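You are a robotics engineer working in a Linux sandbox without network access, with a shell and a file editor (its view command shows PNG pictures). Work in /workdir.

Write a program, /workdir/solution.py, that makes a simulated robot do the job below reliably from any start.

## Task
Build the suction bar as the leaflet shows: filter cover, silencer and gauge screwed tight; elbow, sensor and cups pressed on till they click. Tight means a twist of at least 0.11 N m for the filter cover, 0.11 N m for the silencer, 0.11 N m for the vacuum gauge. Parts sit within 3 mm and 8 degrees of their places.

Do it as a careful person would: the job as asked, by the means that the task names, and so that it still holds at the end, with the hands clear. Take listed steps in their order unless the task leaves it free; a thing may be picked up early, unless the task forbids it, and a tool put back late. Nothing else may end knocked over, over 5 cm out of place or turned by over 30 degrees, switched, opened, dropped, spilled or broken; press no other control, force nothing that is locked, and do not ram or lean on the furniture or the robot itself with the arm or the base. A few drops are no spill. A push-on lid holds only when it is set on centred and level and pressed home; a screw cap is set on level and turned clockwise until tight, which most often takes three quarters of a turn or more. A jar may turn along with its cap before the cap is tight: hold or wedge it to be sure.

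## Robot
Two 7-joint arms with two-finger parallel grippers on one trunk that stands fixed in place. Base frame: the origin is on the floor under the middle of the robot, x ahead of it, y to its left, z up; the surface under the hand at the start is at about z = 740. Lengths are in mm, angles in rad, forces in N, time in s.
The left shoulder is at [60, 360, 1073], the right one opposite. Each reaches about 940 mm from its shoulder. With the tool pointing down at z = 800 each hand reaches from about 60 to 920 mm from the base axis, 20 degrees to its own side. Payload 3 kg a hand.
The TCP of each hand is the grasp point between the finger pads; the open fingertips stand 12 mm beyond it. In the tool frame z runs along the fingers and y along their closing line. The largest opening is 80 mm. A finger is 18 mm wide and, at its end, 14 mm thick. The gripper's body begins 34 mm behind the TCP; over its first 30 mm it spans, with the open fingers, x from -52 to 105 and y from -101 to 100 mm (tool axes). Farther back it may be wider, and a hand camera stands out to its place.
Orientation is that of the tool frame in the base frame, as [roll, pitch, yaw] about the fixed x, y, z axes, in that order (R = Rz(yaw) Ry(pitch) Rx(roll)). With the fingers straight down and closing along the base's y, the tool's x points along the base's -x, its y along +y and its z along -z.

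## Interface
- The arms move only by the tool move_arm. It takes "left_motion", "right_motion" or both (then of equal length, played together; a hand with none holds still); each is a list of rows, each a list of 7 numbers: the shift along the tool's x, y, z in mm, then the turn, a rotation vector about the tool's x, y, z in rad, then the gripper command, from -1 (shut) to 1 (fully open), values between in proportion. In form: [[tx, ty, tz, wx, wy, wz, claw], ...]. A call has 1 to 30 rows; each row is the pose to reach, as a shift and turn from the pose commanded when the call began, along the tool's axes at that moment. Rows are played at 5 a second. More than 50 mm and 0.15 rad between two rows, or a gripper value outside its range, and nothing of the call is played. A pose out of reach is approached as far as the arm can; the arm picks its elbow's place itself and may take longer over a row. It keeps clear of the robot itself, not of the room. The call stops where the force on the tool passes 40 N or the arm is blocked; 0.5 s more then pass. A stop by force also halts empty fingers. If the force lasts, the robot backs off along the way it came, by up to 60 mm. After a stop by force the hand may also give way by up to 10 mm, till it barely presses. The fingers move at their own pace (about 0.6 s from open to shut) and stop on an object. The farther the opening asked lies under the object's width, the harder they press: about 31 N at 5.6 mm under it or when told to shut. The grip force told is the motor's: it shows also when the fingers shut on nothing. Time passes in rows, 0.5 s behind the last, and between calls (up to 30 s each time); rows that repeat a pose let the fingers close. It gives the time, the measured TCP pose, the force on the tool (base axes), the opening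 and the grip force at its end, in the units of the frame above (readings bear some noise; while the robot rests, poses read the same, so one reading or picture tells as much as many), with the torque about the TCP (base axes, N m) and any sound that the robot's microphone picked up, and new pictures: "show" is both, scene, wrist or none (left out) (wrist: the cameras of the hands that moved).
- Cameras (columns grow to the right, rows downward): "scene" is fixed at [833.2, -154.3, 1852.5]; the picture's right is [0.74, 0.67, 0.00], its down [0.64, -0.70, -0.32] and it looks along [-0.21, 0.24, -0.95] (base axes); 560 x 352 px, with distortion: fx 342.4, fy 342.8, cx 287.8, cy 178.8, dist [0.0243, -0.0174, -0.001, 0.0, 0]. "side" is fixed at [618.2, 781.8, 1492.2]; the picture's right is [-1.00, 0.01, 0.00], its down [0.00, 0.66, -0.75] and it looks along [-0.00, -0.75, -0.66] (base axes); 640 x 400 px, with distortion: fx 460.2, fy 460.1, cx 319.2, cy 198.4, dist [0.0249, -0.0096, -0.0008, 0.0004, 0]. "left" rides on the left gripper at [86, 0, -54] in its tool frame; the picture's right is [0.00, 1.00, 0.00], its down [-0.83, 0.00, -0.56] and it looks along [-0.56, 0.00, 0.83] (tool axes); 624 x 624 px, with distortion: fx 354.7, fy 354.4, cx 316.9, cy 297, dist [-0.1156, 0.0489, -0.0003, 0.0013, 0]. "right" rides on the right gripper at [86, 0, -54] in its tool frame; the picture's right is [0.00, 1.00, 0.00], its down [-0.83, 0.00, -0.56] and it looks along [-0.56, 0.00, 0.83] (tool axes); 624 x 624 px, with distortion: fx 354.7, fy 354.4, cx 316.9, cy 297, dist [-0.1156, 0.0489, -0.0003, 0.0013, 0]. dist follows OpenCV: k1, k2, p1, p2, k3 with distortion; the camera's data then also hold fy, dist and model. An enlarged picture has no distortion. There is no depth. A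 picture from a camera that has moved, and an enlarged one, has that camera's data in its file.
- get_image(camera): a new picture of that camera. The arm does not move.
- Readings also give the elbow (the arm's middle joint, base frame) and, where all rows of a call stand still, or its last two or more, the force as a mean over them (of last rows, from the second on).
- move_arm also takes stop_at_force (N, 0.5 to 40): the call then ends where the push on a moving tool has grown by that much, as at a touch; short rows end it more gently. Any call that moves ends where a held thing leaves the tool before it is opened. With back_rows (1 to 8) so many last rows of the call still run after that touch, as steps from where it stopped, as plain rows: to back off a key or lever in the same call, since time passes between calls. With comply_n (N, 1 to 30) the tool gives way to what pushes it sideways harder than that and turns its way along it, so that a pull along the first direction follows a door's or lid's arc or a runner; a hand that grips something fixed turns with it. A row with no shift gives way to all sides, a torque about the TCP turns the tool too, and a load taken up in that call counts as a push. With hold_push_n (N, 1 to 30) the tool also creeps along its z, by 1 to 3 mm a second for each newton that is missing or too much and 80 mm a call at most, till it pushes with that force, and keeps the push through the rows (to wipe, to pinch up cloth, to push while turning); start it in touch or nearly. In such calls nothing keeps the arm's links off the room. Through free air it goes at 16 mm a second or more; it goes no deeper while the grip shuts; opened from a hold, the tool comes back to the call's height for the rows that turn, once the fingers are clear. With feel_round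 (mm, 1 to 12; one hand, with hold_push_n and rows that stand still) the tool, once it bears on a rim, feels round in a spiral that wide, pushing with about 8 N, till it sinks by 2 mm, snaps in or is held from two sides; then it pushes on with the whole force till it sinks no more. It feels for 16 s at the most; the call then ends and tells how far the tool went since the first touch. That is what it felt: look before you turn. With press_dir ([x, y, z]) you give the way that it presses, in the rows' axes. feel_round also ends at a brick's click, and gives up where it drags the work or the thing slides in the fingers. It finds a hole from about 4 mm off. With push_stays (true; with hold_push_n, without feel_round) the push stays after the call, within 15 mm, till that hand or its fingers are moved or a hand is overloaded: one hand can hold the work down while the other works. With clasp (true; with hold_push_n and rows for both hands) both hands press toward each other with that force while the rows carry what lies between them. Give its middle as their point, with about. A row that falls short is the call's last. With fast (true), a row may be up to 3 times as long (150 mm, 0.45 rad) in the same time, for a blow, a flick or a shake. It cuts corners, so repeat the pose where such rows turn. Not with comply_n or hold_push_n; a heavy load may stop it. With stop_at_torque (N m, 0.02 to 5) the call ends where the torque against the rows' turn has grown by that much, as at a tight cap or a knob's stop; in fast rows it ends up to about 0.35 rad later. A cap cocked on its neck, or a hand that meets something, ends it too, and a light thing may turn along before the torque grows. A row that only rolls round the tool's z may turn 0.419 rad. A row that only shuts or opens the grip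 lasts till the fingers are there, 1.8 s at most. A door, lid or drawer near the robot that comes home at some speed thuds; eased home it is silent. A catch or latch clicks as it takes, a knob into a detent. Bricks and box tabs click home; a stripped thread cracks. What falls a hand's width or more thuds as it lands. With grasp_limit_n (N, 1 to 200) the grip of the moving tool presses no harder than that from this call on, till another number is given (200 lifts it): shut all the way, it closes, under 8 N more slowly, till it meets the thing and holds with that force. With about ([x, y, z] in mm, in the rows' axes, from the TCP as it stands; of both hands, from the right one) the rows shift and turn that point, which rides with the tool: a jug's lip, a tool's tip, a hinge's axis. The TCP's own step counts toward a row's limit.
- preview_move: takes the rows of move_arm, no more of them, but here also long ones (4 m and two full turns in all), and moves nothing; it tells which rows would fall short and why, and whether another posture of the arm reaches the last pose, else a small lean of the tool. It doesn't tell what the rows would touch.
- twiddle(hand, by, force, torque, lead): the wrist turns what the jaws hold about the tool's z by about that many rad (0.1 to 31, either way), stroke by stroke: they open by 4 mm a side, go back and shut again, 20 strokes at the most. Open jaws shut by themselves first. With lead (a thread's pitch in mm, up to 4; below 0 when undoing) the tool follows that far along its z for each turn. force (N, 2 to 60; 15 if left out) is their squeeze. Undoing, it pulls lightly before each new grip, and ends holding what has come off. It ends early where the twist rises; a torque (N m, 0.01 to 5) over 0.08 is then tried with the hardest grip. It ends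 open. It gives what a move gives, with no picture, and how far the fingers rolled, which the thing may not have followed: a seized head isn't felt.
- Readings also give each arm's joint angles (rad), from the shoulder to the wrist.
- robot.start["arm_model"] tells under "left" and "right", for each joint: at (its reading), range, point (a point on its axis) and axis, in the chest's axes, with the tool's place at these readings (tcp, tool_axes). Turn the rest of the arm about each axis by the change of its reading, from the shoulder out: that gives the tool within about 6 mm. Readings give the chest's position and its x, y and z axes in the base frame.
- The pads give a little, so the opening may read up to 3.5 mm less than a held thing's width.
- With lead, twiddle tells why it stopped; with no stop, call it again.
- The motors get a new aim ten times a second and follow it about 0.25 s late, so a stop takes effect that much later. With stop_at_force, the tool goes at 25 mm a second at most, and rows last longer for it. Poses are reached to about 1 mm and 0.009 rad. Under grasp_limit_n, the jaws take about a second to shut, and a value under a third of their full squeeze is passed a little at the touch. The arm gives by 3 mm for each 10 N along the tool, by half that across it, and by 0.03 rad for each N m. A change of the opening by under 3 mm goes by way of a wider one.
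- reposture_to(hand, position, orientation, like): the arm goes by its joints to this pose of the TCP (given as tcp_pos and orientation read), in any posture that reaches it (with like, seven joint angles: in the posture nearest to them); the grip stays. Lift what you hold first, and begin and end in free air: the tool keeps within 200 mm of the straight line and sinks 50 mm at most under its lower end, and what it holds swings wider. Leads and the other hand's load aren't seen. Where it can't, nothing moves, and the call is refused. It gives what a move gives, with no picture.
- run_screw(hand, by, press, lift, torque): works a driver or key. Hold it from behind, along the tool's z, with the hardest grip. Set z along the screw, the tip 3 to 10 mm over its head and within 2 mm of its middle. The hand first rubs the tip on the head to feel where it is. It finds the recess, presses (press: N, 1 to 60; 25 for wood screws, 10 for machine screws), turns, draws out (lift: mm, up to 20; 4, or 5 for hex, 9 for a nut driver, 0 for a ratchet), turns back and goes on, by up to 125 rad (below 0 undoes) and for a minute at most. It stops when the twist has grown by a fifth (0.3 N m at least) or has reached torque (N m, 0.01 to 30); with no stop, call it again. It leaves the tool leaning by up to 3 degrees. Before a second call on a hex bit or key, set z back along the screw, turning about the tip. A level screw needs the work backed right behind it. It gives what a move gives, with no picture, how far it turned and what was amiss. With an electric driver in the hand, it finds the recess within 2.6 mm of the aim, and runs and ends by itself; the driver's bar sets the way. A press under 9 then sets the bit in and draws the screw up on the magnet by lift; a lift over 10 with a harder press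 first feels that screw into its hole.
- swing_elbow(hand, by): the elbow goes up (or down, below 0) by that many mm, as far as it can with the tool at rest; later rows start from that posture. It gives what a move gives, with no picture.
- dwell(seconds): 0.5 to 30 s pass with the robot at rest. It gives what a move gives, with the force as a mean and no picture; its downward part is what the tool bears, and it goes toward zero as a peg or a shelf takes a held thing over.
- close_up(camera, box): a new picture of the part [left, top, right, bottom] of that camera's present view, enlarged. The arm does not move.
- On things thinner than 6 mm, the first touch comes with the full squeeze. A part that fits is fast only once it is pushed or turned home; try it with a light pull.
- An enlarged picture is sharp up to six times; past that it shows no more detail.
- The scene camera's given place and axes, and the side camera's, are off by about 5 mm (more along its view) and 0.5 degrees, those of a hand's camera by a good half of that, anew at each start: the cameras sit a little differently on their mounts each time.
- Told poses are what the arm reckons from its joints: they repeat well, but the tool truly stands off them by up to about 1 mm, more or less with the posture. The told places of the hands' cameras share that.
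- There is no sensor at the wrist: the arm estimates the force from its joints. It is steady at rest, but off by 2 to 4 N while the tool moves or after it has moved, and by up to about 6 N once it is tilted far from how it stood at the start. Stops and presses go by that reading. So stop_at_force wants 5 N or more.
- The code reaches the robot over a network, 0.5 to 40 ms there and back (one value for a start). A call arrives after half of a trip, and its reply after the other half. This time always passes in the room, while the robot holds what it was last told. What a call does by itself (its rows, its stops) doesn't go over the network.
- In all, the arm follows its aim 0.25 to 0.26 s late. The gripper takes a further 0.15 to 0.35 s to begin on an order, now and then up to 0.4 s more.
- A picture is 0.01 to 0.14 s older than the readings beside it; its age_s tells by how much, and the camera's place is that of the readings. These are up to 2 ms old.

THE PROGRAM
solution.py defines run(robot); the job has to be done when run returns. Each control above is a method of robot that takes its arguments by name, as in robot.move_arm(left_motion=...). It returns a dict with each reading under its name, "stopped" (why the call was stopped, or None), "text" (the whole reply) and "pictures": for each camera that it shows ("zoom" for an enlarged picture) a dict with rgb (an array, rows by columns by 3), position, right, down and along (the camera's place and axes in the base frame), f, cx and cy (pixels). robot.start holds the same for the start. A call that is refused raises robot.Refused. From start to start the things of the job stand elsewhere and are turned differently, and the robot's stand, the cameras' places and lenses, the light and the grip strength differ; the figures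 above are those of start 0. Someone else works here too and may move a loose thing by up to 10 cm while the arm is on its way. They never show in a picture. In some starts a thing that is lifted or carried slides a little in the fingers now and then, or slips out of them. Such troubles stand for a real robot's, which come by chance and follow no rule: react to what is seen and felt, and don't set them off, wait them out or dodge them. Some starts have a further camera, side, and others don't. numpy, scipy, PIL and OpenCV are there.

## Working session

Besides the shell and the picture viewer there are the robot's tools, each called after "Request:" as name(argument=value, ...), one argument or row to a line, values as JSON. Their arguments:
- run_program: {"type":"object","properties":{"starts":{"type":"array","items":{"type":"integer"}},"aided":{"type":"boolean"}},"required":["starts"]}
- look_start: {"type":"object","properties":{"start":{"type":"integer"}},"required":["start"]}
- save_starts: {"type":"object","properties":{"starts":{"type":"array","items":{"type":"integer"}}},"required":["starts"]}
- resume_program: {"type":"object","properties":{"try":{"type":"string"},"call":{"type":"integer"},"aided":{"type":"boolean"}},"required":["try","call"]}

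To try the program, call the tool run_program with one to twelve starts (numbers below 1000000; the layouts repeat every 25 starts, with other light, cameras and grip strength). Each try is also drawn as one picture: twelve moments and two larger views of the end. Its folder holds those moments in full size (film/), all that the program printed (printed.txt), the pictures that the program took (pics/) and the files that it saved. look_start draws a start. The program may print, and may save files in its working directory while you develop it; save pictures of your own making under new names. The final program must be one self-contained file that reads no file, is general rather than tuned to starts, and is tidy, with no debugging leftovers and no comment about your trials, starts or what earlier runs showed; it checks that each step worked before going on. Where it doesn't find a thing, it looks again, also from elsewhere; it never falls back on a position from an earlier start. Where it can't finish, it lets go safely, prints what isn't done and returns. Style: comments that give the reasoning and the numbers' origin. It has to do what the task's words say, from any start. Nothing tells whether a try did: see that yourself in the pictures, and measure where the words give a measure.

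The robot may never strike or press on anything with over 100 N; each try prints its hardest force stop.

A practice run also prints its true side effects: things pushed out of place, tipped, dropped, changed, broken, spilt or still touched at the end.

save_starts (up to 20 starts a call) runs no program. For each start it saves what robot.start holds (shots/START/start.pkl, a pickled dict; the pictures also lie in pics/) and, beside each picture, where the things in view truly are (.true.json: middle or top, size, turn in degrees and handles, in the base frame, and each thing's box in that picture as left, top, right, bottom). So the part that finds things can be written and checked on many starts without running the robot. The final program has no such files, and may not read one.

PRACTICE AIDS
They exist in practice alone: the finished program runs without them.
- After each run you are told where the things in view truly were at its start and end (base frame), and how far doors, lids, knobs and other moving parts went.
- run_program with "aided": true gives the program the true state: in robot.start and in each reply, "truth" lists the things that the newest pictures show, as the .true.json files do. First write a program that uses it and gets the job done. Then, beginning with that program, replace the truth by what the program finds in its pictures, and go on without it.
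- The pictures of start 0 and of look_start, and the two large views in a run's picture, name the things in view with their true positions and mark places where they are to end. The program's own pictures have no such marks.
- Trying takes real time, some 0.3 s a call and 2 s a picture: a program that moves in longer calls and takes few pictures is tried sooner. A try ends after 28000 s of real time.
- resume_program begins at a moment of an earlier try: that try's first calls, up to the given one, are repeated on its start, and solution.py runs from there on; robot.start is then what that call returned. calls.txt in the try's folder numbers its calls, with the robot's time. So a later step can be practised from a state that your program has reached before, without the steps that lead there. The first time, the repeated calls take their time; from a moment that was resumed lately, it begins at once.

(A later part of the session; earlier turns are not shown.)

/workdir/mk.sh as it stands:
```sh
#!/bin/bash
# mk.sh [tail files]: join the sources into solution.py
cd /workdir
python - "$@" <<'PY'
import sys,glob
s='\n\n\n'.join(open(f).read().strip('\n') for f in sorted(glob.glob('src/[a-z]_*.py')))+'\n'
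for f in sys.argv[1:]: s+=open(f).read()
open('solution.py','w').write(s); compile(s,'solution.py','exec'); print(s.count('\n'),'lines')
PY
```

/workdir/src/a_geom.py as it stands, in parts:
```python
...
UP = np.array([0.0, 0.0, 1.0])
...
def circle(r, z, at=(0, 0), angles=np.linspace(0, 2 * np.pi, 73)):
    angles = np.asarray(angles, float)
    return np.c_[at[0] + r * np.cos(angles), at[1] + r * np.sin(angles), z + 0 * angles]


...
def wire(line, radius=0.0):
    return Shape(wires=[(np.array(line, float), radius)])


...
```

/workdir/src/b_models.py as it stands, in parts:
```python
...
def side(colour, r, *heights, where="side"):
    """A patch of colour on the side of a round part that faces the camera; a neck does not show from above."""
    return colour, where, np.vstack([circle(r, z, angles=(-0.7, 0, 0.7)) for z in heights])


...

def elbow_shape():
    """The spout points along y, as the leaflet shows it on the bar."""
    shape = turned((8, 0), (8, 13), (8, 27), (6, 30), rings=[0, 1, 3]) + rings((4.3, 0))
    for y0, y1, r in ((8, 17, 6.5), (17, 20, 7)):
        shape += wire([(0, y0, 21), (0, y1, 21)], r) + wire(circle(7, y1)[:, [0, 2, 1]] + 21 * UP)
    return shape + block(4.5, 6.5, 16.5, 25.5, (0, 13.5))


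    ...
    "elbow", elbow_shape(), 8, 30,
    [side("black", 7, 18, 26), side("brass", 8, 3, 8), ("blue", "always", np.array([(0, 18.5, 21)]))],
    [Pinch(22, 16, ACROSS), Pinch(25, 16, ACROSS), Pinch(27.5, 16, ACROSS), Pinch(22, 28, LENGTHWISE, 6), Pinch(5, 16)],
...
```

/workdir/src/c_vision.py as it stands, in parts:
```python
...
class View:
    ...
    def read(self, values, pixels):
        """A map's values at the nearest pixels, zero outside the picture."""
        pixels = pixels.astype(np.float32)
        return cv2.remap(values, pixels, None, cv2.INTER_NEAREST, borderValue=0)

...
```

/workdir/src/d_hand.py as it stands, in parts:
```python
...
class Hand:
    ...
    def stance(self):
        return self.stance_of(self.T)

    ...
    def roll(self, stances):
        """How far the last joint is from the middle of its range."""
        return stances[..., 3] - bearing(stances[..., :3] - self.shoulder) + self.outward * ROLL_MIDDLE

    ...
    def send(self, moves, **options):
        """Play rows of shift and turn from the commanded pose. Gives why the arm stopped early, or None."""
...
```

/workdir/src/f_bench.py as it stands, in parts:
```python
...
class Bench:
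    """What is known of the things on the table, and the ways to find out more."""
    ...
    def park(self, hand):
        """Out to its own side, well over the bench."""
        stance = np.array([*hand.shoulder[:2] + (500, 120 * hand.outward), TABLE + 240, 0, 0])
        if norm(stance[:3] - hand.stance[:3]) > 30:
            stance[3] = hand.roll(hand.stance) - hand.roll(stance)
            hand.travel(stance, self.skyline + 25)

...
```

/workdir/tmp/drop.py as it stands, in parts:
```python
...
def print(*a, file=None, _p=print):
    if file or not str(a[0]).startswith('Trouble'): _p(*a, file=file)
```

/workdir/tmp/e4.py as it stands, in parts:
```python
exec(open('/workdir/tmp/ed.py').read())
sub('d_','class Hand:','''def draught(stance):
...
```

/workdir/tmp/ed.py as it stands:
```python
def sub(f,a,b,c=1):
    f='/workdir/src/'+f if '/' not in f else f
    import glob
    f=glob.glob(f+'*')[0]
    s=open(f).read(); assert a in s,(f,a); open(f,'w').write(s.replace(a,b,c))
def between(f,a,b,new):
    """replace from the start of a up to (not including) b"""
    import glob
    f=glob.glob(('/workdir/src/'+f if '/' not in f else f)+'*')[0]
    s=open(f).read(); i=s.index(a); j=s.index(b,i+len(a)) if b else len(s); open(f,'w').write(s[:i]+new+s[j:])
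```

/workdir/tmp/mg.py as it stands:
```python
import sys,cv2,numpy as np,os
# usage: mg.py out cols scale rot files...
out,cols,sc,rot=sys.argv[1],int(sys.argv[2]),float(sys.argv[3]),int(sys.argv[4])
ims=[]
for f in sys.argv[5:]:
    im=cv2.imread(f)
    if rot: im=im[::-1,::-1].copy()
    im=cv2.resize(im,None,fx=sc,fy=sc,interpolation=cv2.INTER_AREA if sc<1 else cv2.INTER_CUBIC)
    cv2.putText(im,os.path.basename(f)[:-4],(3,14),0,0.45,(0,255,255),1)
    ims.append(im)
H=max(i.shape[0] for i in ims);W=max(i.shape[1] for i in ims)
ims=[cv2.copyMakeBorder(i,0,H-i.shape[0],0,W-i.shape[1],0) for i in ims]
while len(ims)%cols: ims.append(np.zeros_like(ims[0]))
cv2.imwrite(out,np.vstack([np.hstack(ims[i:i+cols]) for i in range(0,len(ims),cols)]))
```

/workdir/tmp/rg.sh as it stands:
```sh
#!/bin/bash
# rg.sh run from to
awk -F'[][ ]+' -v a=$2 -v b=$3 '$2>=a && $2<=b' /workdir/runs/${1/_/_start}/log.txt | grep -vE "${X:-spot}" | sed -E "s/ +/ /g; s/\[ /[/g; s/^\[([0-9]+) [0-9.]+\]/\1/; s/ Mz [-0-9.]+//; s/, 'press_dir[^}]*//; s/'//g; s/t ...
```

View /workdir/runs/028_start45/film.png

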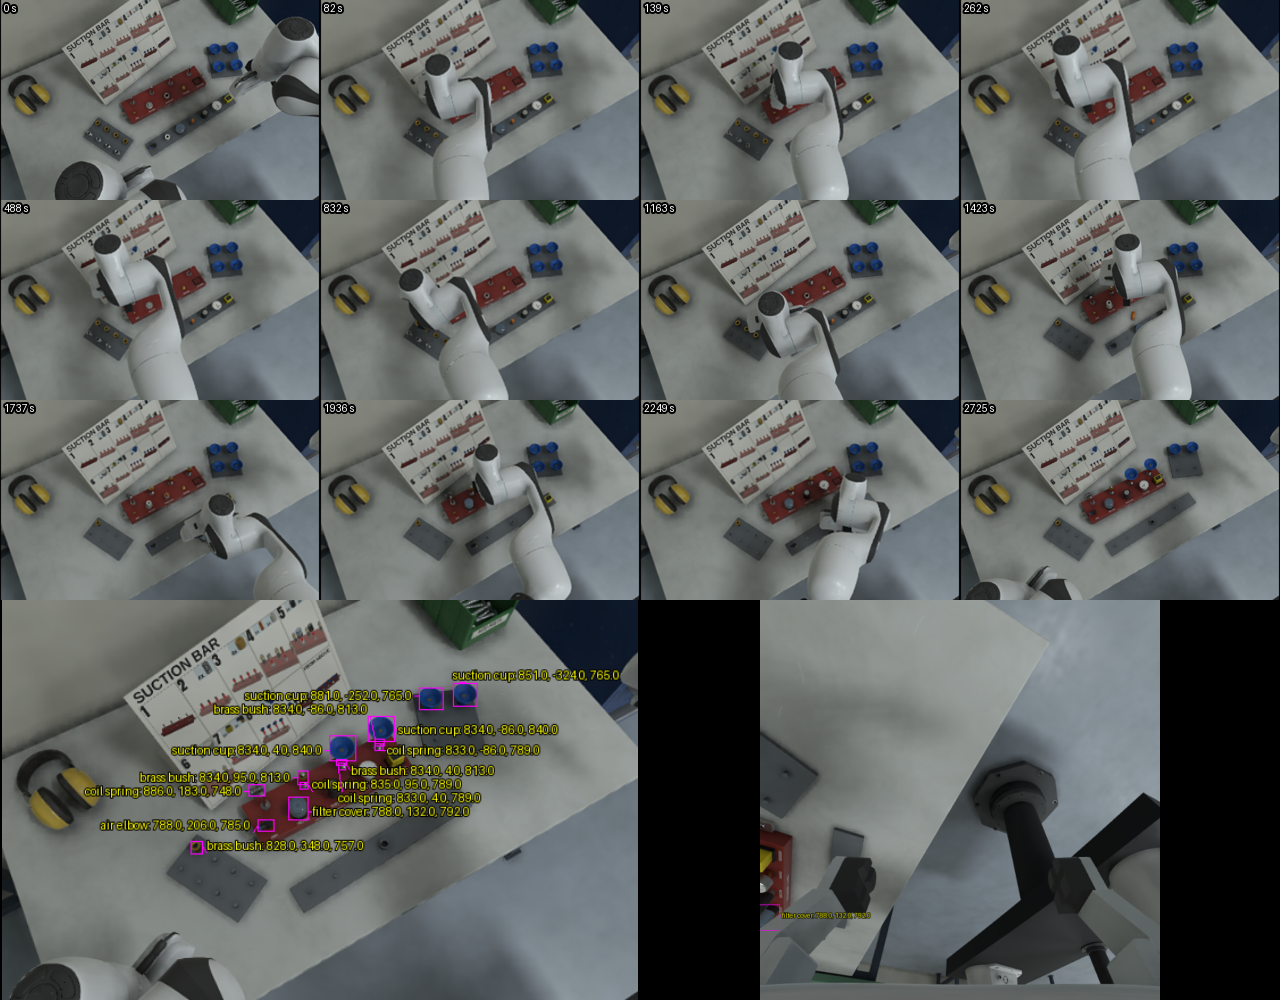

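```bash
cd /workdir && ls runs/028_start45/film; python - <<'E'
import pickle,glob
s=pickle.load(open(sorted(glob.glob('shots/*/start.pkl'))[0],'rb'))
m=s['arm_model']['right']
for k,v in m.items(): print(k,v)
print([k for k in s])
E
X='spot|IDENT|HELD|LBAR|mv l' W=110 tmp/rg.sh 028_45 846 981 | grep -E 'mv r|PLAN'
```

```text
00_0s.png
01_82s.png
02_139s.png
03_262s.png
04_488s.png
05_832s.png
06_1163s.png
07_1423s.png
08_1737s.png
09_1936s.png
10_2249s.png
11_2725s.png
at [0.25691, 0.23335, 0.07261, 1.63939, -0.01868, 1.26833, 0.33406]
range [[-2.86234, 2.86234], [-1.72788, 1.72788], [-2.86234, 2.86234], [0.10472, 3.03687], [-2.86234, 2.86234], [-0.57596, 3.12414], [-3.64774, 2.07694]]
point [[60.0, -360.0, 0.0], [60.0, -360.0, 0.0], [130.7, -341.4, 307.4], [206.6, -315.3, 288.4], [576.8, -189.0, 253.2], [576.8, -189.0, 253.2], [660.1, -160.3, 146.3]]
axis [[0.0, 0.0, 1.0], [-0.254, 0.9672, 0.0], [0.2237, 0.0587, 0.9729], [-0.3216, 0.9467, 0.0168], [0.9026, 0.3118, -0.2968], [-0.3268, 0.9451, -0.001], [0.0014, -0.0006, -1.0]]
slides [False, False, False, False, False, False, False]
tcp [660.3, -160.3, 46.3]
tool_axes [[-1.0, 0.0011, -0.0014], [0.0011, 1.0, -0.0006], [0.0014, -0.0006, -1.0]]
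['stopped', 'text', 'clock', 'left_tcp_pos', 'left_orientation', 'left_contact_force', 'left_moment', 'left_gripper_width', 'left_gripper_force', 'left_joint angles', 'left_elbow', 'right_tcp_pos', 'right_orientation', 'right_contact_force', 'right_moment', 'right_gripper_width', 'right_gripper_force', 'right_joint angles', 'right_elbow', 'chest position', 'chest axes', 'pictures', 'arm_model']
864 PLAN right cost 2.7 [569.5 -2.1 768.2] [-11.7 0. ] w 30+14 uplean 0
866 mv r 13 [569.9 -1.4 822.2] yaw 2.94 F [-3.7 0.5 1.2] w 44.2 0.1 
868 mv r 1 [569.5 -2.5 818.3] yaw 2.92 F [-1.9 0.7 2.2] w 44.2 0.0 
869 mv r 2 [569.4 -2.3 772.3] yaw 2.93 F [-3.3 1.5 1.4] w 44.2 0.0 {@force: 10.0} 
870 mv r 1 [569.4 -2.3 772.3] yaw 2.93 F [-3.5 2.2 0.8] w 29.1 36.7 
871 mv r 2 [569.8 -1.6 797.2] yaw 2.93 F [0.3 -0.7 -2. ] w 29.1 37.2 
872 mv r 13 [789.2 -100.4 819.4] yaw 3.13 F [-1. 0. 1.8] w 29.1 37.3 
875 mv r 1 [788.7 -100.2 812.6] yaw 3.13 F [-1.2 0.1 0.4] w 29.1 37.2 
876 mv r 8 [788.6 -99.8 808.7] yaw 3.14 F [-2.4 -0.9 1.2] w 29.1 36.9 {@force: 10.0} STOP F 
877 mv r 2 [787.9 -100.4 802.4] yaw 3.14 F [0.1 3.3 3. ] w 29.1 36.9 {hold_push_n: 10.0, feel_round: 3} STOP i
878 mv r 2 [787.9 -100.4 802.4] yaw 3.14 F [-2.6 1.1 9.2] w 29.1 37.3 
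879 mv r 1 [788.1 -100.3 801.5] yaw 3.14 F [-0.3 -0.7 6.6] w 29.9 4.5 {grasp_limit_n: 3} 
880 mv r 1 [788.2 -100.3 801.1] yaw 3.14 F [1.2 0.2 1.7] w 36.9 0.1 {grasp_limit_n: 200} 
881 mv r 3 [788.1 -100.4 841.1] yaw 3.14 F [-2.9 -0.3 1.4] w 36.9 0.0 
882 PLAN left cost 4.4 [632.7 196.5 768.5] [22.3 -8. ] w 28+14 uplean -8
883 mv r 13 [559.9 -479.4 985. ] yaw 2.56 F [-1.9 1.4 0.2] w 36.9 0.0 
906 PLAN left cost 6.3 [730.5 240.9 747.3] [-66.8 0. ] w 28+14 uplean -90
924 PLAN right cost 19.0 [557.2 6.2 751.3] [191.1 42. ] w 28+14 uplean -48
926 mv r 30 [554.4 7.2 859.4] yaw 0.19 F [0.7 2.9 1.6] w 41.9 0.1 
927 mv r 3 [555.6 6. 804. ] yaw 0.19 F [1.5 1.4 2.6] w 41.9 0.2 
929 mv r 1 [554.4 6.4 800. ] yaw 0.20 F [0.8 1. 1.6] w 41.9 0.0 
930 mv r 2 [554.7 6.2 755.2] yaw 0.19 F [3.4 2.2 3.7] w 41.9 0.0 {@force: 10.0} 
931 mv r 1 [554.7 6. 755.2] yaw 0.19 F [0.8 1.4 0.8] w 27.3 37.3 
932 mv r 2 [554.8 6.1 780.7] yaw 0.19 F [0.5 1.1 0.3] w 27.3 36.6 
934 mv r 18 [575.4 7.1 821.5] yaw -0.29 F [-1.7 0.4 2.3] w 27.3 36.8 
935 mv r 1 [575.6 6.7 778.2] yaw -0.29 F [-2.4 -1.1 0.5] w 27.3 36.8 {@force: 10.0} 
936 mv r 5 [576.2 6.4 772.2] yaw -0.29 F [-1.7 -1.2 1. ] w 27.3 37.3 {@force: 7.0} STOP F 
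937 mv r 1 [575.2 7. 772.1] yaw -0.29 F [-2.5 -1.3 1.3] w 35.4 0.1 {grasp_limit_n: 200} 
938 mv r 3 [575. 6.4 812. ] yaw -0.29 F [-5.4 1.2 1.6] w 35.4 0.0 
939 mv r 14 [558.9 -480.6 983.8] yaw -1.15 F [-2.7 1.2 2.3] w 35.4 0.0 
947 PLAN left cost 4.5 [572.7 3.9 761.1] [-9.6 -8. ] w 28+14 uplean -8
964 PLAN right cost 0.6 [768.4 -288.6 780.1] [120. 12.] w 52+14 uplean 12
966 mv r 9 [767.4 -288.1 833.1] yaw -1.05 F [-3.5 0.2 2.6] w 66.3 0.1 
968 mv r 1 [767. -286.1 828.3] yaw -1.05 F [-5.3 -0.6 1.4] w 66.3 0.1 
969 mv r 1 [766.9 -286.3 783.9] yaw -1.05 F [-2.6 -0.3 0.2] w 66.3 0.1 {@force: 10.0} 
970 mv r 1 [766.8 -286.2 783.9] yaw -1.04 F [-1.5 -1. 0.4] w 50.4 36.5 
971 mv r 2 [765.6 -285.9 807.7] yaw -1.04 F [-2.3 -2.3 0.2] w 50.4 37.3 
972 mv r 15 [832.9 -85.2 877.1] yaw -0.17 F [-3.2 -0.7 1. ] w 50.4 36.9 
975 mv r 1 [831.8 -85.7 872.2] yaw -0.17 F [-2.7 1.7 1. ] w 50.4 36.0 
976 mv r 8 [832.3 -85.9 861.2] yaw -0.17 F [-1.7 0.9 0.2] w 50.4 37.0 {@force: 10.0} 
977 mv r 5 [832.3 -86. 858.2] yaw -0.17 F [-2.7 0.7 11. ] w 50.4 36.5 {@force: 14.0} HEARD snap
978 mv r 1 [832.3 -86. 858.2] yaw -0.17 F [-2.5 1. 9.5] w 50.4 36.8 
979 mv r 1 [832.3 -86. 857.9] yaw -0.18 F [-1.6 -0.9 6.9] w 51.2 4.6 {grasp_limit_n: 3} 
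980 mv r 1 [832.3 -86. 857.9] yaw -0.18 F [0.8 -0.7 0.5] w 59.3 0.1 {grasp_limit_n: 200} 
981 mv r 3 [831.9 -86.6 896.5] yaw -0.18 F [-0.5 1.2 0.5] w 59.3 0.2 
```

```bash
cd /workdir && cat > tmp/x_post.py <<'E'


np.set_printoptions(precision=2, suppress=True, linewidth=200)
def run(robot):
    b = Bench(robot); h = b.hands[0]
    def show(t): print(t, h.stance[:3].round(), np.array(h.reply['right_joint angles']), np.round(h.reply['right_elbow']))
    def go(x, y, z, hd, ln):
        try: b.go(h, np.array([x, y, z, *np.radians([hd, ln])]))
        except (Trouble, robot.Refused) as e: print(e)
        show('go')
    h.opening = 30
    b.park(h); show('park')
    go(570, 2, 820, -101.9, 49.9); go(569, -2, 820, -11.7, 0); go(788, -100, 841, 0, 0); b.park(h); show('park')
    go(557, 6, 801, 191.1, 42); go(557, 6, 770, 191.1, 42); go(570.8, 1.6, 780, 163.5, -36); b.park(h); show('park')
    go(768, -288, 830, 120, 12); go(834, -86, 870, 170, 24); go(798, -216, 830, 190, 24); go(882, -250, 830, 200, 36)
    b.park(h); show('park')
    for like in ([-0.2, 0.1, 0, 2.2, 0, 1.0, 0.],):
        try:
            h.reply = robot.reposture_to(hand='right', position=h.reply['right_tcp_pos'], orientation=h.reply['right_orientation'], like=like)
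            print(h.reply['text'][:700]); h.aim = h.T; show('rep')
        except robot.Refused as e: print(e)
    go(882, -250, 830, 200, 36)
E
./mk.sh tmp/x_post.py
```

```text
2000 lines
```

Request:
run_program(
  starts=[45],
  aided=true,
)

```text
start 45: the program ran to its end; ended at 62 s after 22 calls; force stops 0; side effects: none; picture: runs/029_start45/film.png
truly, at the start (base frame, mm): coil spring middle [682.0, 329.0, 763.0], turned -62.0 degrees; brass bush middle [706.0, 283.0, 757.0], turned -62.0 degrees; coil spring middle [722.0, 350.0, 763.0], turned -62.0 degrees; brass bush middle [747.0, 305.0, 757.0], turned -62.0 degrees; coil spring middle [763.0, 372.0, 763.0], turned -62.0 degrees; brass bush middle [787.0, 326.0, 757.0], turned -62.0 degrees; coil spring middle [804.0, 394.0, 763.0], turned -62.0 degrees; brass bush middle [828.0, 348.0, 757.0], turned -62.0 degrees; white filter middle [638.0, 131.0, 761.0], turned -87.0 degrees; ejector cartridge middle [645.0, 11.0, 766.0], turned -87.0 degrees; suction cup middle [798.0, -216.0, 765.0], turned -113.0 degrees; suction cup middle [881.0, -251.0, 765.0], turned -113.0 degrees; suction cup middle [768.0, -288.0, 765.0], turned -113.0 degrees; suction cup middle [850.0, -323.0, 765.0], turned -113.0 degrees; air elbow middle [635.0, 197.0, 763.0], turned -87.0 degrees; filter cover middle [642.0, 71.0, 769.0], turned -87.0 degrees
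truly, at the end (base frame, mm): coil spring middle [682.0, 329.0, 763.0], turned -62.0 degrees; brass bush middle [706.0, 283.0, 757.0], turned -62.0 degrees; coil spring middle [722.0, 350.0, 763.0], turned -62.0 degrees; brass bush middle [747.0, 305.0, 757.0], turned -62.0 degrees; coil spring middle [763.0, 372.0, 763.0], turned -62.0 degrees; brass bush middle [787.0, 326.0, 757.0], turned -62.0 degrees; coil spring middle [804.0, 394.0, 763.0], turned -62.0 degrees; brass bush middle [828.0, 348.0, 757.0], turned -62.0 degrees; white filter middle [638.0, 131.0, 761.0], turned -87.0 degrees; ejector cartridge middle [645.0, 11.0, 766.0], turned -87.0 degrees; suction cup middle [798.0, -216.0, 765.0], turned -113.0 degrees; suction cup middle [881.0, -251.0, 765.0], turned -113.0 degrees; suction cup middle [768.0, -288.0, 765.0], turned -113.0 degrees; suction cup middle [850.0, -323.0, 765.0], turned -113.0 degrees; air elbow middle [635.0, 197.0, 763.0], turned -87.0 degrees; filter cover middle [642.0, 71.0, 769.0], turned -87.0 degrees
park [ 560. -480.  980.] [-0.04  0.02 -0.2   2.29  0.01  0.84  0.34] [ 145. -380. 1388.]
go [571.   3. 819.] [-0.32  1.14  0.86  1.61 -2.88 -0.33 -1.58] [ 373. -399. 1157.]
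go [569.  -2. 819.] [-0.05  0.74  0.7   1.9  -0.68  0.76  1.24] [ 321. -320. 1265.]
go [ 789. -100.  842.] [-0.01  1.11  0.62  1.05 -0.62  1.14  0.58] [ 374. -315. 1152.]
park [ 560. -480.  980.] [-1.01  0.02  0.78  2.3  -0.02  0.83  0.35] [ 143. -383. 1388.]
go [557.   6. 801.] [-0.17  0.8   0.82  2.11 -2.16  0.72 -1.06] [ 331. -345. 1254.]
go [557.   7. 770.] [-0.15  0.88  0.8   2.07 -2.23  0.75 -1.03] [ 345. -342. 1231.]
go [571.   2. 780.] [-0.22  1.27  1.    1.42 -0.52  1.34 -2.07] [ 383. -360. 1123.]
park [ 560. -480.  980.] [-1.74  0.47  1.56  2.26 -0.58  0.96 -1.82] [ 117. -516. 1354.]
go [ 768. -288.  829.] [-0.48  0.98  0.81  1.52 -1.05  1.01 -1.4 ] [ 349. -443. 1202.]
go [834. -87. 869.] [-0.14  1.17  0.86  1.16 -1.27  0.94 -2.05] [ 377. -341. 1148.]
go [ 798. -216.  830.] [-0.54  1.09  0.89  1.57 -1.32  0.63 -2.4 ] [ 354. -461. 1173.]
go [ 882. -250.  830.] [-0.51  1.32  0.92  1.26 -1.3   0.45 -2.79] [ 370. -460. 1103.]
park [ 560. -480.  980.] [-1.73  0.64  1.59  2.24 -0.76  1.06 -2.82] [ 112. -558. 1327.]
clock: 58.8
left_tcp_pos: [560.0, 480.3, 984.0]
left_orientation: [3.14, -0.003, -2.887]
left_contact_force: [-0.6, 0.6, 1.1]
left_moment: [-0.21, -0.13, 0.0]
left_gripper_width: 80.1
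left_gripper_force: 0.1
left_joint angles: [-0.112, 0.014, -0.126, 2.292, 0.0, 0.838, 0.019]
left_elbow: [145.1, 380.0, 1388.0]
right_tcp_pos: [560.2, -480.5, 984.1]
right_orientation: [3.14, 0.004, -0.023]
right_contact_force: [-0.8, 0.9, -0.2]
right_moment: [0.0, -0.03, 0.07]
right_gripper_width: 30.2
right_gripper_force: 0.1
right_joint angles: [-1.644, 1.295, 1.745, 2.183, -1.246, 1.553, -2.557]
right_elbow: [119.0, -665.1, 1172.9]
chest position: [-0.0, 0.1, 1073.1]
chest axes: [[1.0, -0.0001, 0.0], [0.000
rep [ 560. -481.  980.] [-1.64  1.29  1.75  2.18 -1.25  1.55 -2.56] [ 119. -665. 1173.]
go [ 883. -251.  831.] [-0.61  1.48  1.16  1.24 -1.57  0.61 -2.76] [ 364. -479. 1069.]
```

```bash
cd /workdir && cat > tmp/x_post.py <<'E'


np.set_printoptions(precision=2, suppress=True, linewidth=200)
def run(robot):
    b = Bench(robot); h = b.hands[0]
    def show(t): print(t, h.stance[:3].round(1), np.array(h.reply['right_joint angles']), np.round(h.reply['right_elbow'][2]), 'roll %.2f' % h.roll(h.stance), h.reply['clock'])
    def sw(by=400):
        try:
            h.reply = robot.swing_elbow(hand='right', by=by); show('   SW'); extra()
        except robot.Refused as e: print('REF', e)
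    def extra(): print('     ', [l for l in h.reply['text'].split('\n') if not l.startswith(('left_', 'right_', 'chest', 'clock'))], h.reply['stopped'])
    def go(x, y, z, hd, ln):
        try: b.go(h, np.array([x, y, z, *np.radians([hd, ln])]))
        except (Trouble, robot.Refused) as e: print(e)
        show('go')
        if abs(h.reply['right_joint angles'][2]) > 0.6: sw()
    h.opening = 30
    b.park(h); show('park'); sw()
    go(570, 2, 820, -101.9, 49.9); go(569, -2, 820, -11.7, 0); go(788, -100, 841, 0, 0); b.park(h); show('park'); sw()
    go(557, 6, 801, 191.1, 42); go(557, 6, 770, 191.1, 42); go(570.8, 1.6, 780, 163.5, -36); b.park(h); show('park')
    go(768, -288, 830, 120, 12); go(834, -86, 870, 170, 24); go(882, -250, 830, 200, 36); go(834, 186, 880, 200, 42)
    go(750, -300, 900, 0, 0)
    h.send([np.array([-40. * i, 0, 0, 0, 0, 0]) for i in range(1, 5)]); show('far'); extra(); print(list(h.reply))
    h.send([np.array([40., 0, 0, 0, 0, 0])]); show('back'); extra()
E
./mk.sh tmp/x_post.py
```

```text
2002 lines
```

Request:
run_program(
  starts=[45],
  aided=true,
)

```text
start 45: the program ran to its end; ended at 73 s after 27 calls; force stops 0; side effects: none; picture: runs/030_start45/film.png
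truly, at the start (base frame, mm): coil spring middle [682.0, 329.0, 763.0], turned -62.0 degrees; brass bush middle [706.0, 283.0, 757.0], turned -62.0 degrees; coil spring middle [722.0, 350.0, 763.0], turned -62.0 degrees; brass bush middle [747.0, 305.0, 757.0], turned -62.0 degrees; coil spring middle [763.0, 372.0, 763.0], turned -62.0 degrees; brass bush middle [787.0, 326.0, 757.0], turned -62.0 degrees; coil spring middle [804.0, 394.0, 763.0], turned -62.0 degrees; brass bush middle [828.0, 348.0, 757.0], turned -62.0 degrees; white filter middle [638.0, 131.0, 761.0], turned -87.0 degrees; ejector cartridge middle [645.0, 11.0, 766.0], turned -87.0 degrees; suction cup middle [798.0, -216.0, 765.0], turned -113.0 degrees; suction cup middle [881.0, -251.0, 765.0], turned -113.0 degrees; suction cup middle [768.0, -288.0, 765.0], turned -113.0 degrees; suction cup middle [850.0, -323.0, 765.0], turned -113.0 degrees; air elbow middle [635.0, 197.0, 763.0], turned -87.0 degrees; filter cover middle [642.0, 71.0, 769.0], turned -87.0 degrees
truly, at the end (base frame, mm): coil spring middle [682.0, 329.0, 763.0], turned -62.0 degrees; brass bush middle [706.0, 283.0, 757.0], turned -62.0 degrees; coil spring middle [722.0, 350.0, 763.0], turned -62.0 degrees; brass bush middle [747.0, 305.0, 757.0], turned -62.0 degrees; coil spring middle [763.0, 372.0, 763.0], turned -62.0 degrees; brass bush middle [787.0, 326.0, 757.0], turned -62.0 degrees; coil spring middle [804.0, 394.0, 763.0], turned -62.0 degrees; brass bush middle [828.0, 348.0, 757.0], turned -62.0 degrees; white filter middle [638.0, 131.0, 761.0], turned -87.0 degrees; ejector cartridge middle [645.0, 11.0, 766.0], turned -87.0 degrees; suction cup middle [798.0, -216.0, 765.0], turned -113.0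 degrees; suction cup middle [881.0, -251.0, 765.0], turned -113.0 degrees; suction cup middle [768.0, -288.0, 765.0], turned -113.0 degrees; suction cup middle [850.0, -323.0, 765.0], turned -113.0 degrees; air elbow middle [635.0, 197.0, 763.0], turned -87.0 degrees; filter cover middle [642.0, 71.0, 769.0], turned -87.0 degrees
he arm can: row 1'] None
go [569.4  -2.7 819.4] [-0.41  1.18  1.21  1.84 -1.26  1.14  1.49] 1167.0 roll -1.61 24.8
   SW [569.7  -2.1 820.1] [ 0.55  0.58  0.07  1.94 -0.06  0.63  0.86] 1293.0 roll -1.61 26.9
      ['right hand out of reach, approached as far as the arm can: row 1'] None
go [788.  -99.2 840.7] [ 0.3   1.01  0.06  1.08 -0.06  1.05  0.37] 1171.0 roll -1.14 29.4
park [ 561.4 -479.6  980. ] [-0.05  0.02 -0.18  2.29 -0.    0.84  0.35] 1388.0 roll -1.14 33.3
   SW [ 561.7 -478.8  980.2] [-0.05  0.02 -0.18  2.29 -0.    0.84  0.35] 1388.0 roll -1.14 34.1
      ['right hand out of reach, approached as far as the arm can: row 1'] None
go [556.6   5.5 801.5] [ 0.44  0.59  0.17  2.04 -2.08  0.38 -0.8 ] 1291.0 roll 1.91 42.4
go [556.8   6.4 770.4] [ 0.44  0.67  0.18  2.   -2.15  0.41 -0.73] 1272.0 roll 1.91 44.3
go [571.3   1.1 780.5] [ 0.05  1.02  0.58  1.44 -0.05  1.24 -2.32] 1181.0 roll 1.45 48.5
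park [ 560.7 -478.4  979.6] [-0.59  0.02  0.36  2.29 -0.    0.83 -2.24] 1388.0 roll 1.45 52.7
go [ 768.3 -288.4  830.7] [-0.09  0.79  0.27  1.57 -0.56  0.79 -1.61] 1240.0 roll 1.21 55.8
go [834.3 -86.1 870. ] [ 0.11  0.99  0.38  1.2  -0.78  0.73 -2.17] 1181.0 roll 1.84 58.2
go [ 882.  -250.2  830.7] [-0.33  1.15  0.58  1.31 -0.84  0.27 -2.95] 1141.0 roll 2.57 60.3
the right hand did not get to its place (out of reach)
go [806.3 166.1 880.6] [ 0.49  1.38  0.38  0.59 -0.86  0.56 -2.46] 1057.0 roll 2.09 64.0
go [ 749.3 -300.9  900.4] [ 0.    0.62  0.1   1.62 -0.07  0.9   0.13] 1283.0 roll -0.88 70.0
far [ 864.5 -300.8  900.6] [ 0.05  1.25  0.07  0.49 -0.07  1.4   0.09] 1094.0 roll -0.86 71.5
      ['right hand out of reach, approached as far as the arm can: row 3 (row 3: the arm is stretched; short by 4.0 mm and 0.0 rad)', "right joints allow a turn about the tool's z of: [1.92, -3.84]"] None
['stopped', 'text', 'clock', 'left_tcp_pos', 'left_orientation', 'left_contact_force', 'left_moment', 'left_gripper_width', 'left_gripper_force', 'left_joint angles', 'left_elbow', 'right_tcp_pos', 'right_orientation', 'right_contact_force', 'right_moment', 'right_gripper_width', 'right_gripper_force', 'right_joint angles', 'right_elbow', 'right hand out of reach, approached as far as the arm can', "right joints allow a turn about the tool's z of", 'chest position', 'chest axes', 'truth', 'pictures']
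back [ 825.1 -300.9  901.1] [ 0.02  0.89  0.08  1.14 -0.07  1.11  0.11] 1207.0 roll -0.87 72.8
      ["right joints allow a turn about the tool's z of: [2.094, -4.014]"] None
```

```bash
cd /workdir && head -7 runs/030_start45/printed.txt
```

```text
park [ 560.  -480.3  980.2] [-0.04  0.01 -0.2   2.29  0.01  0.84  0.35] 1388.0 roll -1.14 2.2
   SW [ 560.4 -480.   980.2] [-0.04  0.02 -0.2   2.29  0.    0.84  0.35] 1388.0 roll -1.14 3.0
      ['right hand out of reach, approached as far as the arm can: row 1'] None
go [570.9   2.1 819.8] [-0.32  1.13  0.85  1.61 -2.88 -0.33 -1.58] 1158.0 roll 3.10 13.8
   SW [571.    1.7 819.8] [-0.08  0.94  0.41  1.79 -1.81 -0.5  -2.47] 1197.0 roll 3.10 15.5
      ['right hand out of reach, approached as far as the arm can: row 1'] None
go [569.4  -2.7 819.4] [-0.41  1.18  1.21  1.84 -1.26  1.14  1.49] 1167.0 roll -1.61 24.8
```

```bash
cd /workdir && python tmp/mg.py tmp/a.png 1 0.8 0 runs/028_start44/o809_ident* runs/028_start44/o830_ident* runs/028_start44/o876_ident* runs/028_start45/o924_ident*; X='spot|mv|LBAR|SEARCH' W=130 tmp/rg.sh 028_44 809 900
```

```text
809 IDENT elbow 0.45 [706.6 -10.3 747.9] s89 23s TRUE d [-0.1 0.2 -3.3] tilt 90 vs 89
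809 == SEAT 14 elbow
809 PLAN right cost 18.2 [715.5 -14.8 751.2] [152.9 18. ] w 16+14 uplean -71
812 RELOC elbow 0.38 [707.2 -9.6 747.3] [0.7 0.8 -0.6 -0. -0. 0.6] TRUE d [-0.7 -0.5 -2.7] tilt 90 vs 89
816 BERTH [702. 2. 747.4] s90 y180
817 HELD elbow tool d [0.1 -0. -0.7] swing -0.5 q 0.59 3s TRUE d [-1. -0.2 -2. ] tilt 90 vs 90
820 DOWN [702.1 2.1 751.7] s72 [191.5 0.2]
830 IDENT elbow 0.54 [702.2 0. 747.7] s90 26s TRUE d [1. 0.7 -2.5] tilt 90 vs 90
830 == SEAT 14 elbow
830 PLAN right cost 31.6 [707.2 0.7 752.2] [7.3 -30. ] w 16+14 uplean 60
833 RELOC elbow 0.45 [703. 0.5 747.1] [0.8 0.6 -0.6 -0. 0. 0.5] TRUE d [0.2 0.2 -1.9] tilt 90 vs 90
833 TROUBLE the right hand has no room to take it
835 == SEAT 14 elbow
835 PLAN right cost 16.1 [712.9 1.8 748.1] [7.8 0. ] w 16+14 uplean 90
837 RELOC elbow 0.54 [703.1 0.3 747.5] [0. -0.1 0.4 -0. -0. 0.1] TRUE d [0.1 0.4 -2.3] tilt 90 vs 90
841 BERTH [702. 2. 747.4] s90 y180
842 HELD elbow tool d [0.2 -0. 0. ] swing 0.1 q 0.62 4s TRUE d [-0.3 -0.3 -1.6] tilt 90 vs 90
845 DOWN [702.1 2.1 747.5] s90 [12. -0.]
855 IDENT elbow 0.55 [701.6 1.4 747.7] s90 24s TRUE d [0.2 0.3 -2.3] tilt 90 vs 90
855 == SEAT 14 elbow
855 PLAN right cost 16.0 [711.4 3.4 748.7] [11.3 0. ] w 16+14 uplean 90
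858 RELOC elbow 0.54 [702.2 2.2 747.5] [0.6 0.9 -0.1 -0. -0. 0.5] TRUE d [-0.4 -0.5 -2.2] tilt 90 vs 90
862 BERTH [702. 2. 747.4] s90 y180
863 HELD elbow tool d [0.6 -0.1 -0.2] swing 0.2 q 0.60 4s TRUE d [-0.2 -0.2 -1.8] tilt 90 vs 90
866 DOWN [701.7 1.7 747.6] s90 [12.3 0. ]
876 IDENT elbow 0.57 [700.2 0.9 748.1] s90 30s TRUE d [0.5 0.9 -0.6] tilt 90 vs 90
876 == SEAT 14 elbow
876 PLAN left cost 28.4 [694.7 -6.4 751.9] [12.6 -30. ] w 28+14 uplean 60
878 RELOC elbow 0.62 [700.8 0.7 747.8] [0.5 -0.2 -0.3 0. 0. 0.1] TRUE d [-0.1 1.1 -0.3] tilt 90 vs 90
886 HELD elbow tool d [-0.1 0.4 0.2] swing 0.0 q 0.88 1s TRUE d [-0.5 1.1 0.1] tilt 0 vs 0
889 SET foot-home [-0.3 0.1 0.3] [-175. 60.3]
894 SEATED elbow True q 0.74 [-0. -0.2 0.4] tilt 0.3 yaw -0.3 TRUE d [-0.7 0.4 0.2] tilt 0 vs 0
894 == SEAT 15 cup
894 PLAN right cost 0.9 [697.5 -301.6 779.8] [10. -16.] w 52+14 uplean -16
897 RELOC cup 0.81 [697. -300.9 765.1] [-0.5 0.7 0.8 0. 0. 1.5] TRUE d [0. -0.1 -0.1] tilt 0 vs 0
```

View /workdir/tmp/a.png

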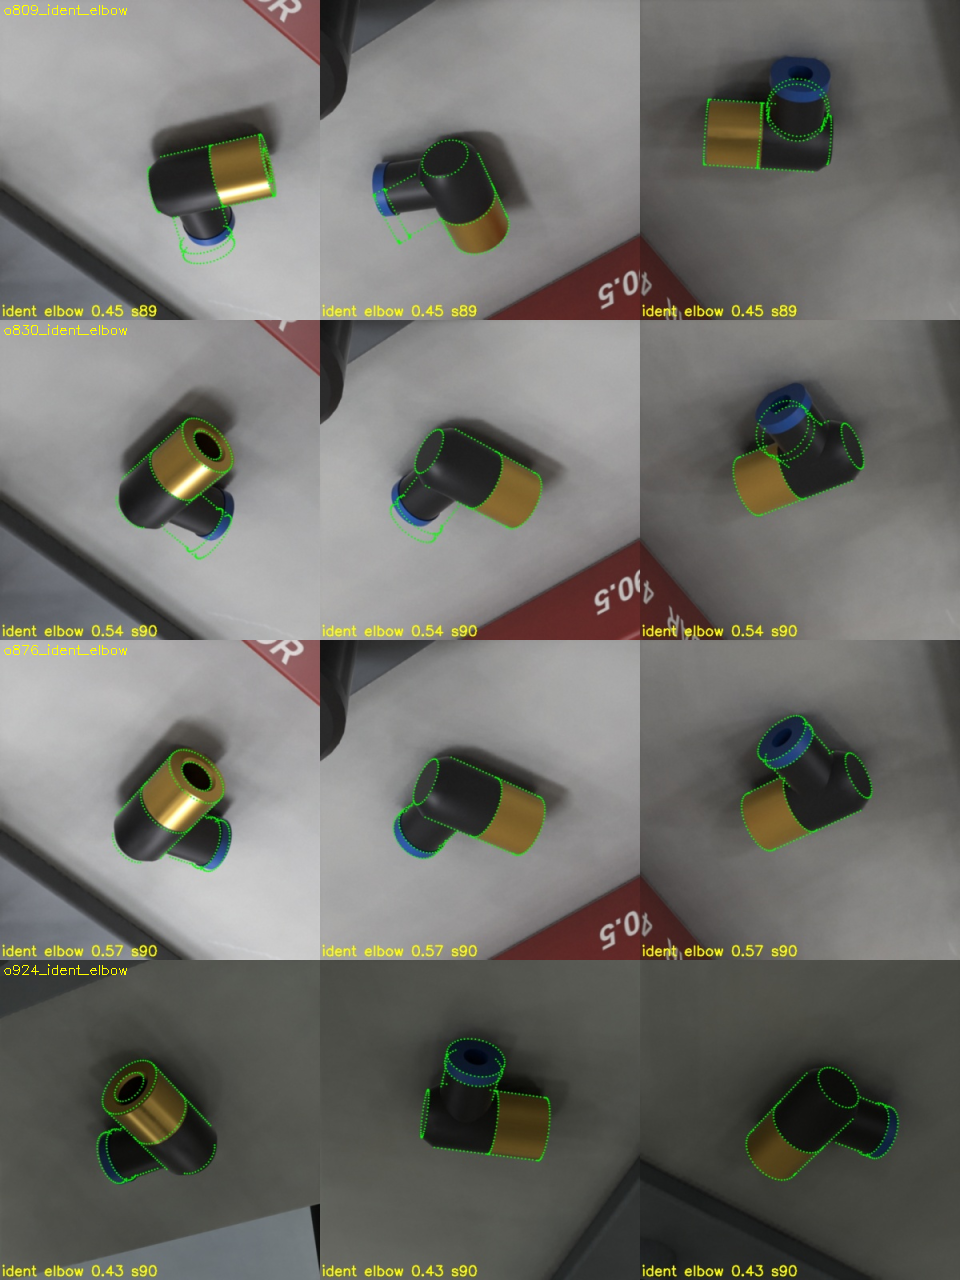

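```bash
cd /workdir && python - <<'E'
exec(open('tmp/ed.py').read())
sub('b_','''    [side("black", 7, 18, 26), side("brass", 8, 3, 8), ("blue", "always", np.array([(0, 18.5, 21)]))],''',
'''    [side("black", 7, 18, 24), side("brass", 8, 3, 8), ("blue", "always", spout_ring(5.5, 19)[::12])],''')
sub('b_','''def elbow_shape():
    """The spout points along y, as the leaflet shows it on the bar."""
''','''def spout_ring(r, y):
    """A circle round the elbow's spout, which points along y, as the leaflet shows it on the bar."""
    return circle(r, y)[:, [0, 2, 1]] + 21 * UP


def elbow_shape():
''')
sub('b_','wire(circle(7, y1)[:, [0, 2, 1]] + 21 * UP)','wire(spout_ring(7, y1))')
E
./mk.sh; cat tmp/lib.py; cat tmp/b_survey.py; cat tmp/b_reloc.py
```

```text
1982 lines
import glob,pickle,json,time,sys
for _f in sorted(glob.glob('/workdir/src/[a-z]_*.py')): exec(compile(open(_f).read(),_f,'exec'))
np.set_printoptions(precision=2,suppress=True,linewidth=170)
def truth(s):
    T={}
    for f in glob.glob(f'/workdir/shots/{s%25}/pics/*.true.json'):
        for t in json.load(open(f))['things']: T[(t['name'],tuple(t['centre']))]=t
    out=[]
    for t in T.values():
        n=t['name'].split()[-1]; c=np.array(t['centre'][:2]+[748.]); a=np.radians(t['yaw']); u=np.array([np.cos(a),np.sin(a),0])
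        if n=='elbow': c=c+6*u
        out.append((n,c,a))
        if n=='cartridge': out+=[(m,c+60*(i+1)*u,a) for i,m in enumerate(['silencer','gauge','sensor'])]
    return out
def overlay(view,items,scale=1,text=''):
    im=np.clip(view.image,0,255).astype(np.uint8)[...,::-1].copy()
    im=cv2.resize(im,None,fx=scale,fy=scale,interpolation=cv2.INTER_CUBIC)
    for k,(shape,T,*rest) in enumerate(items):
        _,px,_=view.outline(shape,T,rest[0] if rest else (),max(0.7,4/view.scale(T[:3,3])/scale))
        for p in (px+.5)*scale-.5: cv2.circle(im,tuple(int(round(x*8)) for x in p),6,[(0,255,0),(255,0,255),(0,255,255)][k%3],-1,cv2.LINE_AA,3)
    cv2.putText(im,text,(3,16),0,0.55,(0,255,255),1)
    return im
def montage(ims,cols,out='/workdir/tmp/a.png',sc=1):
    ims=[cv2.resize(i,None,fx=sc,fy=sc,interpolation=cv2.INTER_AREA) for i in ims]
    H=max(i.shape[0] for i in ims);W=max(i.shape[1] for i in ims)
    ims=[cv2.copyMakeBorder(i,0,H-i.shape[0],0,W-i.shape[1],0) for i in ims]
    while len(ims)%cols: ims.append(np.zeros_like(ims[0]))
    cv2.imwrite(out,np.vstack([np.hstack(ims[i:i+cols]) for i in range(0,len(ims),cols)]))
KN={k.name:k for k in KINDS}
def loadall(f):
    f=open(f,'rb')
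    while True:
        try: r=pickle.load(f)
        except (EOFError,pickle.UnpicklingError): return
        yield from r if isinstance(r,list) else [r]
def recs(pattern,tags,kinds=None):
    out=[]
    for f in sorted(glob.glob(f'/workdir/runs/{pattern}/rec.pkl')):
        st=None
        for r in loadall(f):
            if r['tag']=='state': st=r
            if r['tag'] in tags and (kinds is None or r.get('kind','').split()[-1] in kinds):
                r['run']=f.split('/')[-2].replace('start',''); r['state']=st; out.append(r)
    return out
def rview(r): return View(r['pic'],r['mount'],[(gripper_shape(r['w']),r['hand'])])
def rtruth(r,T=None):
    k=KN[r['kind']]; T=r['T'] if T is None else T
    c=[t for t in r['truth'] or [] if t['name'].split()[-1]==k.name.split()[-1]]
    return min(c,key=lambda t:norm(np.array(t['centre'])-k.middle(T))) if c else None
def rothers(r):
    st=r['state']; p=r['T'][:3,3]
    th=[(KN[n].shape,T) for n,T in st['loose'] if norm(T[:2,3]-p[:2])>12]+[(SEATS[i].kind.shape,T) for i,T in st['fitted']]
    return [(BAR,r['bar'])]+[(s,T) for s,T in th if norm(T[:2,3]-p[:2])<75]
def crop(im,view,point,mm,size=400,scale=1):
    c=(view.project(point)+.5)*scale; h=mm*view.scale(point)*scale
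    M=np.array([[size/2/h,0,size/2-c[0]*size/2/h],[0,size/2/h,size/2-c[1]*size/2/h]])
    return cv2.warpAffine(im,M,(size,size),flags=cv2.INTER_LINEAR)
import functools
@functools.cache
def rwhite(run):
    run=run.replace('_','_start'); out={}
    for h in ('left','right'):
        f=sorted(glob.glob(f'/workdir/runs/{run}/pics/*_{h}.png'))
        f=[x for x in f if not x.split('/')[-1].startswith('000')][2]
        v=View.__new__(View); v.image=cv2.GaussianBlur(cv2.imread(f)[...,::-1].astype(np.float32),(0,0),.8); out[h]=v.table_colour()
    return out
def rhand(r):
    if 'mount' in r: return 'right' if np.allclose(r['mount'],r['state']['mounts'][0]) else 'left'
    return 'left' if r['centre'][1]>0 else 'right'
def rview(r):
    w=r.get('white'); w=rwhite(r['run'])[rhand(r)] if w is None else w
    if r['tag']=='search':
        v=View(r['pic'],screens=[(gripper_shape(80),r['screens'])],white=w); v.T=r['VT']; return v
    v=View(r['pic'],r['mount'],[(gripper_shape(r['w']),r['hand'])],w); v.T=r.get('VT',v.T); return v
def rbench(r):
    b=Bench.__new__(Bench); st=r['state']; b.bar=r['bar']; b.scenery=st['scenery']; b.bare=st['bare']; b.trail={}; b.trays=st.get('trays',[]); b.failed=[]
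    b.loose=[Part(KN[n],T) for n,T in st['loose'] if 'T' not in r or norm(T[:2,3]-r['T'][:2,3])>12]; b.fitted={SEATS[i]:Part(SEATS[i].kind,T,SEATS[i]) for i,T in st['fitted']}
    return b
class FakeHand:
    def __init__(s,r): s.v=rview(r); s.T=r['hand']; s.width=r['w']
    def look_closely(s,*a): return s.v
exec(open('/workdir/tmp/lib.py').read())
def pic(f): d=json.load(open(f[:-3]+'json')); d['rgb']=cv2.imread(f)[...,::-1].copy(); return d
class R:
    def __init__(s,run):
        n=int(run.split('start')[1]); s.start=pickle.load(open(f'/workdir/shots/{n%25}/start.pkl','rb'))
        s.files=[f for f in sorted(glob.glob(f'{run}/pics/*.png')) if f.endswith(('left.png','right.png'))][4:]; s.first=[s.start['pictures'][h] for h in ('right','left')]
        s.start['pictures']={f.split('_')[-1][:-4]:pic(f) for f in glob.glob(f'{run}/pics/000*.png')}
    def get_image(s,camera): return {'pictures':{camera:s.first.pop(0) if s.first else pic(s.files.pop(0))}}
def look(h):
    v=View(h.robot.get_image(h.name)['pictures'][h.name]); v.screens=[(gripper_shape(80),v.told@inverse(h.camera))]; return v
Hand.look=look; Bench.go=Bench.gaze=lambda *a,**k:None
_sp=spot_parts; L=[]
def spot_parts(view,kind,*a):
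    F=_sp(view,kind,*a); L.extend((kind,m,T) for m,T in F); return F
for run in sorted(glob.glob("/workdir/runs/"+sys.argv[1])) if __name__=="__main__" else []:
    L.clear(); b=Bench(R(run)); t=time.time(); b.survey(230); n=int(run.split('start')[1]); TR=truth(n)
    print(run[-12:],'%.0fs'%(time.time()-t),b.bar[:3,3],rotvec(b.bar)[2].round(4),'missing',[k.name for k in KINDS if b.missing(k)],len(b.scenery))
    for h in b.hands: print('   ',h.name,h.mount[:3,3],np.degrees(rotvec(h.mount)))
    err=lambda k,T:min(norm(c[:2]-T[:2,3]) for nm,c,_ in TR if nm==k.name.split()[-1])
    print('    err',np.array([err(p.kind,p.T) for p in b.loose]).round(1))
    print('    true min',sorted((round(m,2),k.name) for k,m,T in L if err(k,T)<8)[:4],'false max',sorted((round(m,2),k.name) for k,m,T in L if err(k,T)>8)[-4:])
exec(open('/workdir/tmp/lib.py').read())
import collections
S=collections.defaultdict(list); rng=np.random.default_rng(0)
for r in recs(sys.argv[1],('reloc',),sys.argv[2:] or None):
    k=KN[r['kind']]; v=rview(r); t=rtruth(r); b=rbench(r); m=k.middle(r['T'])+rng.uniform(-4,4,3)*(1,1,0); t0=time.time()
    F=spot_parts(v,k,rests(k,slant(r['T0'])>.25),m,0,b.levels,b.screens(m))
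    if not F: print('NONE',r['run'],r['n'],k.name); continue
    q,T=F[0]; d=(np.array(t['centre'])-6*T[:3,1]*(k is ELBOW) if t else k.middle(r['T']))-k.middle(T)
    S[k.name].append((q,norm(d),time.time()-t0,F[1][0] if len(F)>1 else 0))
    if q<.45 or norm(d)>2.8 or (k is SPRING and t['tilt']<5 and abs(wrap(t['yaw']-np.degrees(bearing(T[:3,0])),360))>45): print(r['run'],r['n'],k.name,'%.2f'%q,d,t and (t['yaw'],t['tilt']),np.degrees([bearing(T[:3,0]),slant(T)]))
for n,a in S.items(): a=np.array(a); print(n,len(a),'merit min %.2f med %.2f'%(a[:,0].min(),np.median(a[:,0])),'err med %.1f max %.1f'%(np.median(a[:,1]),a[:,1].max()),'t %.1f'%a[:,2].mean(),'second %.2f'%a[:,3].max())
```

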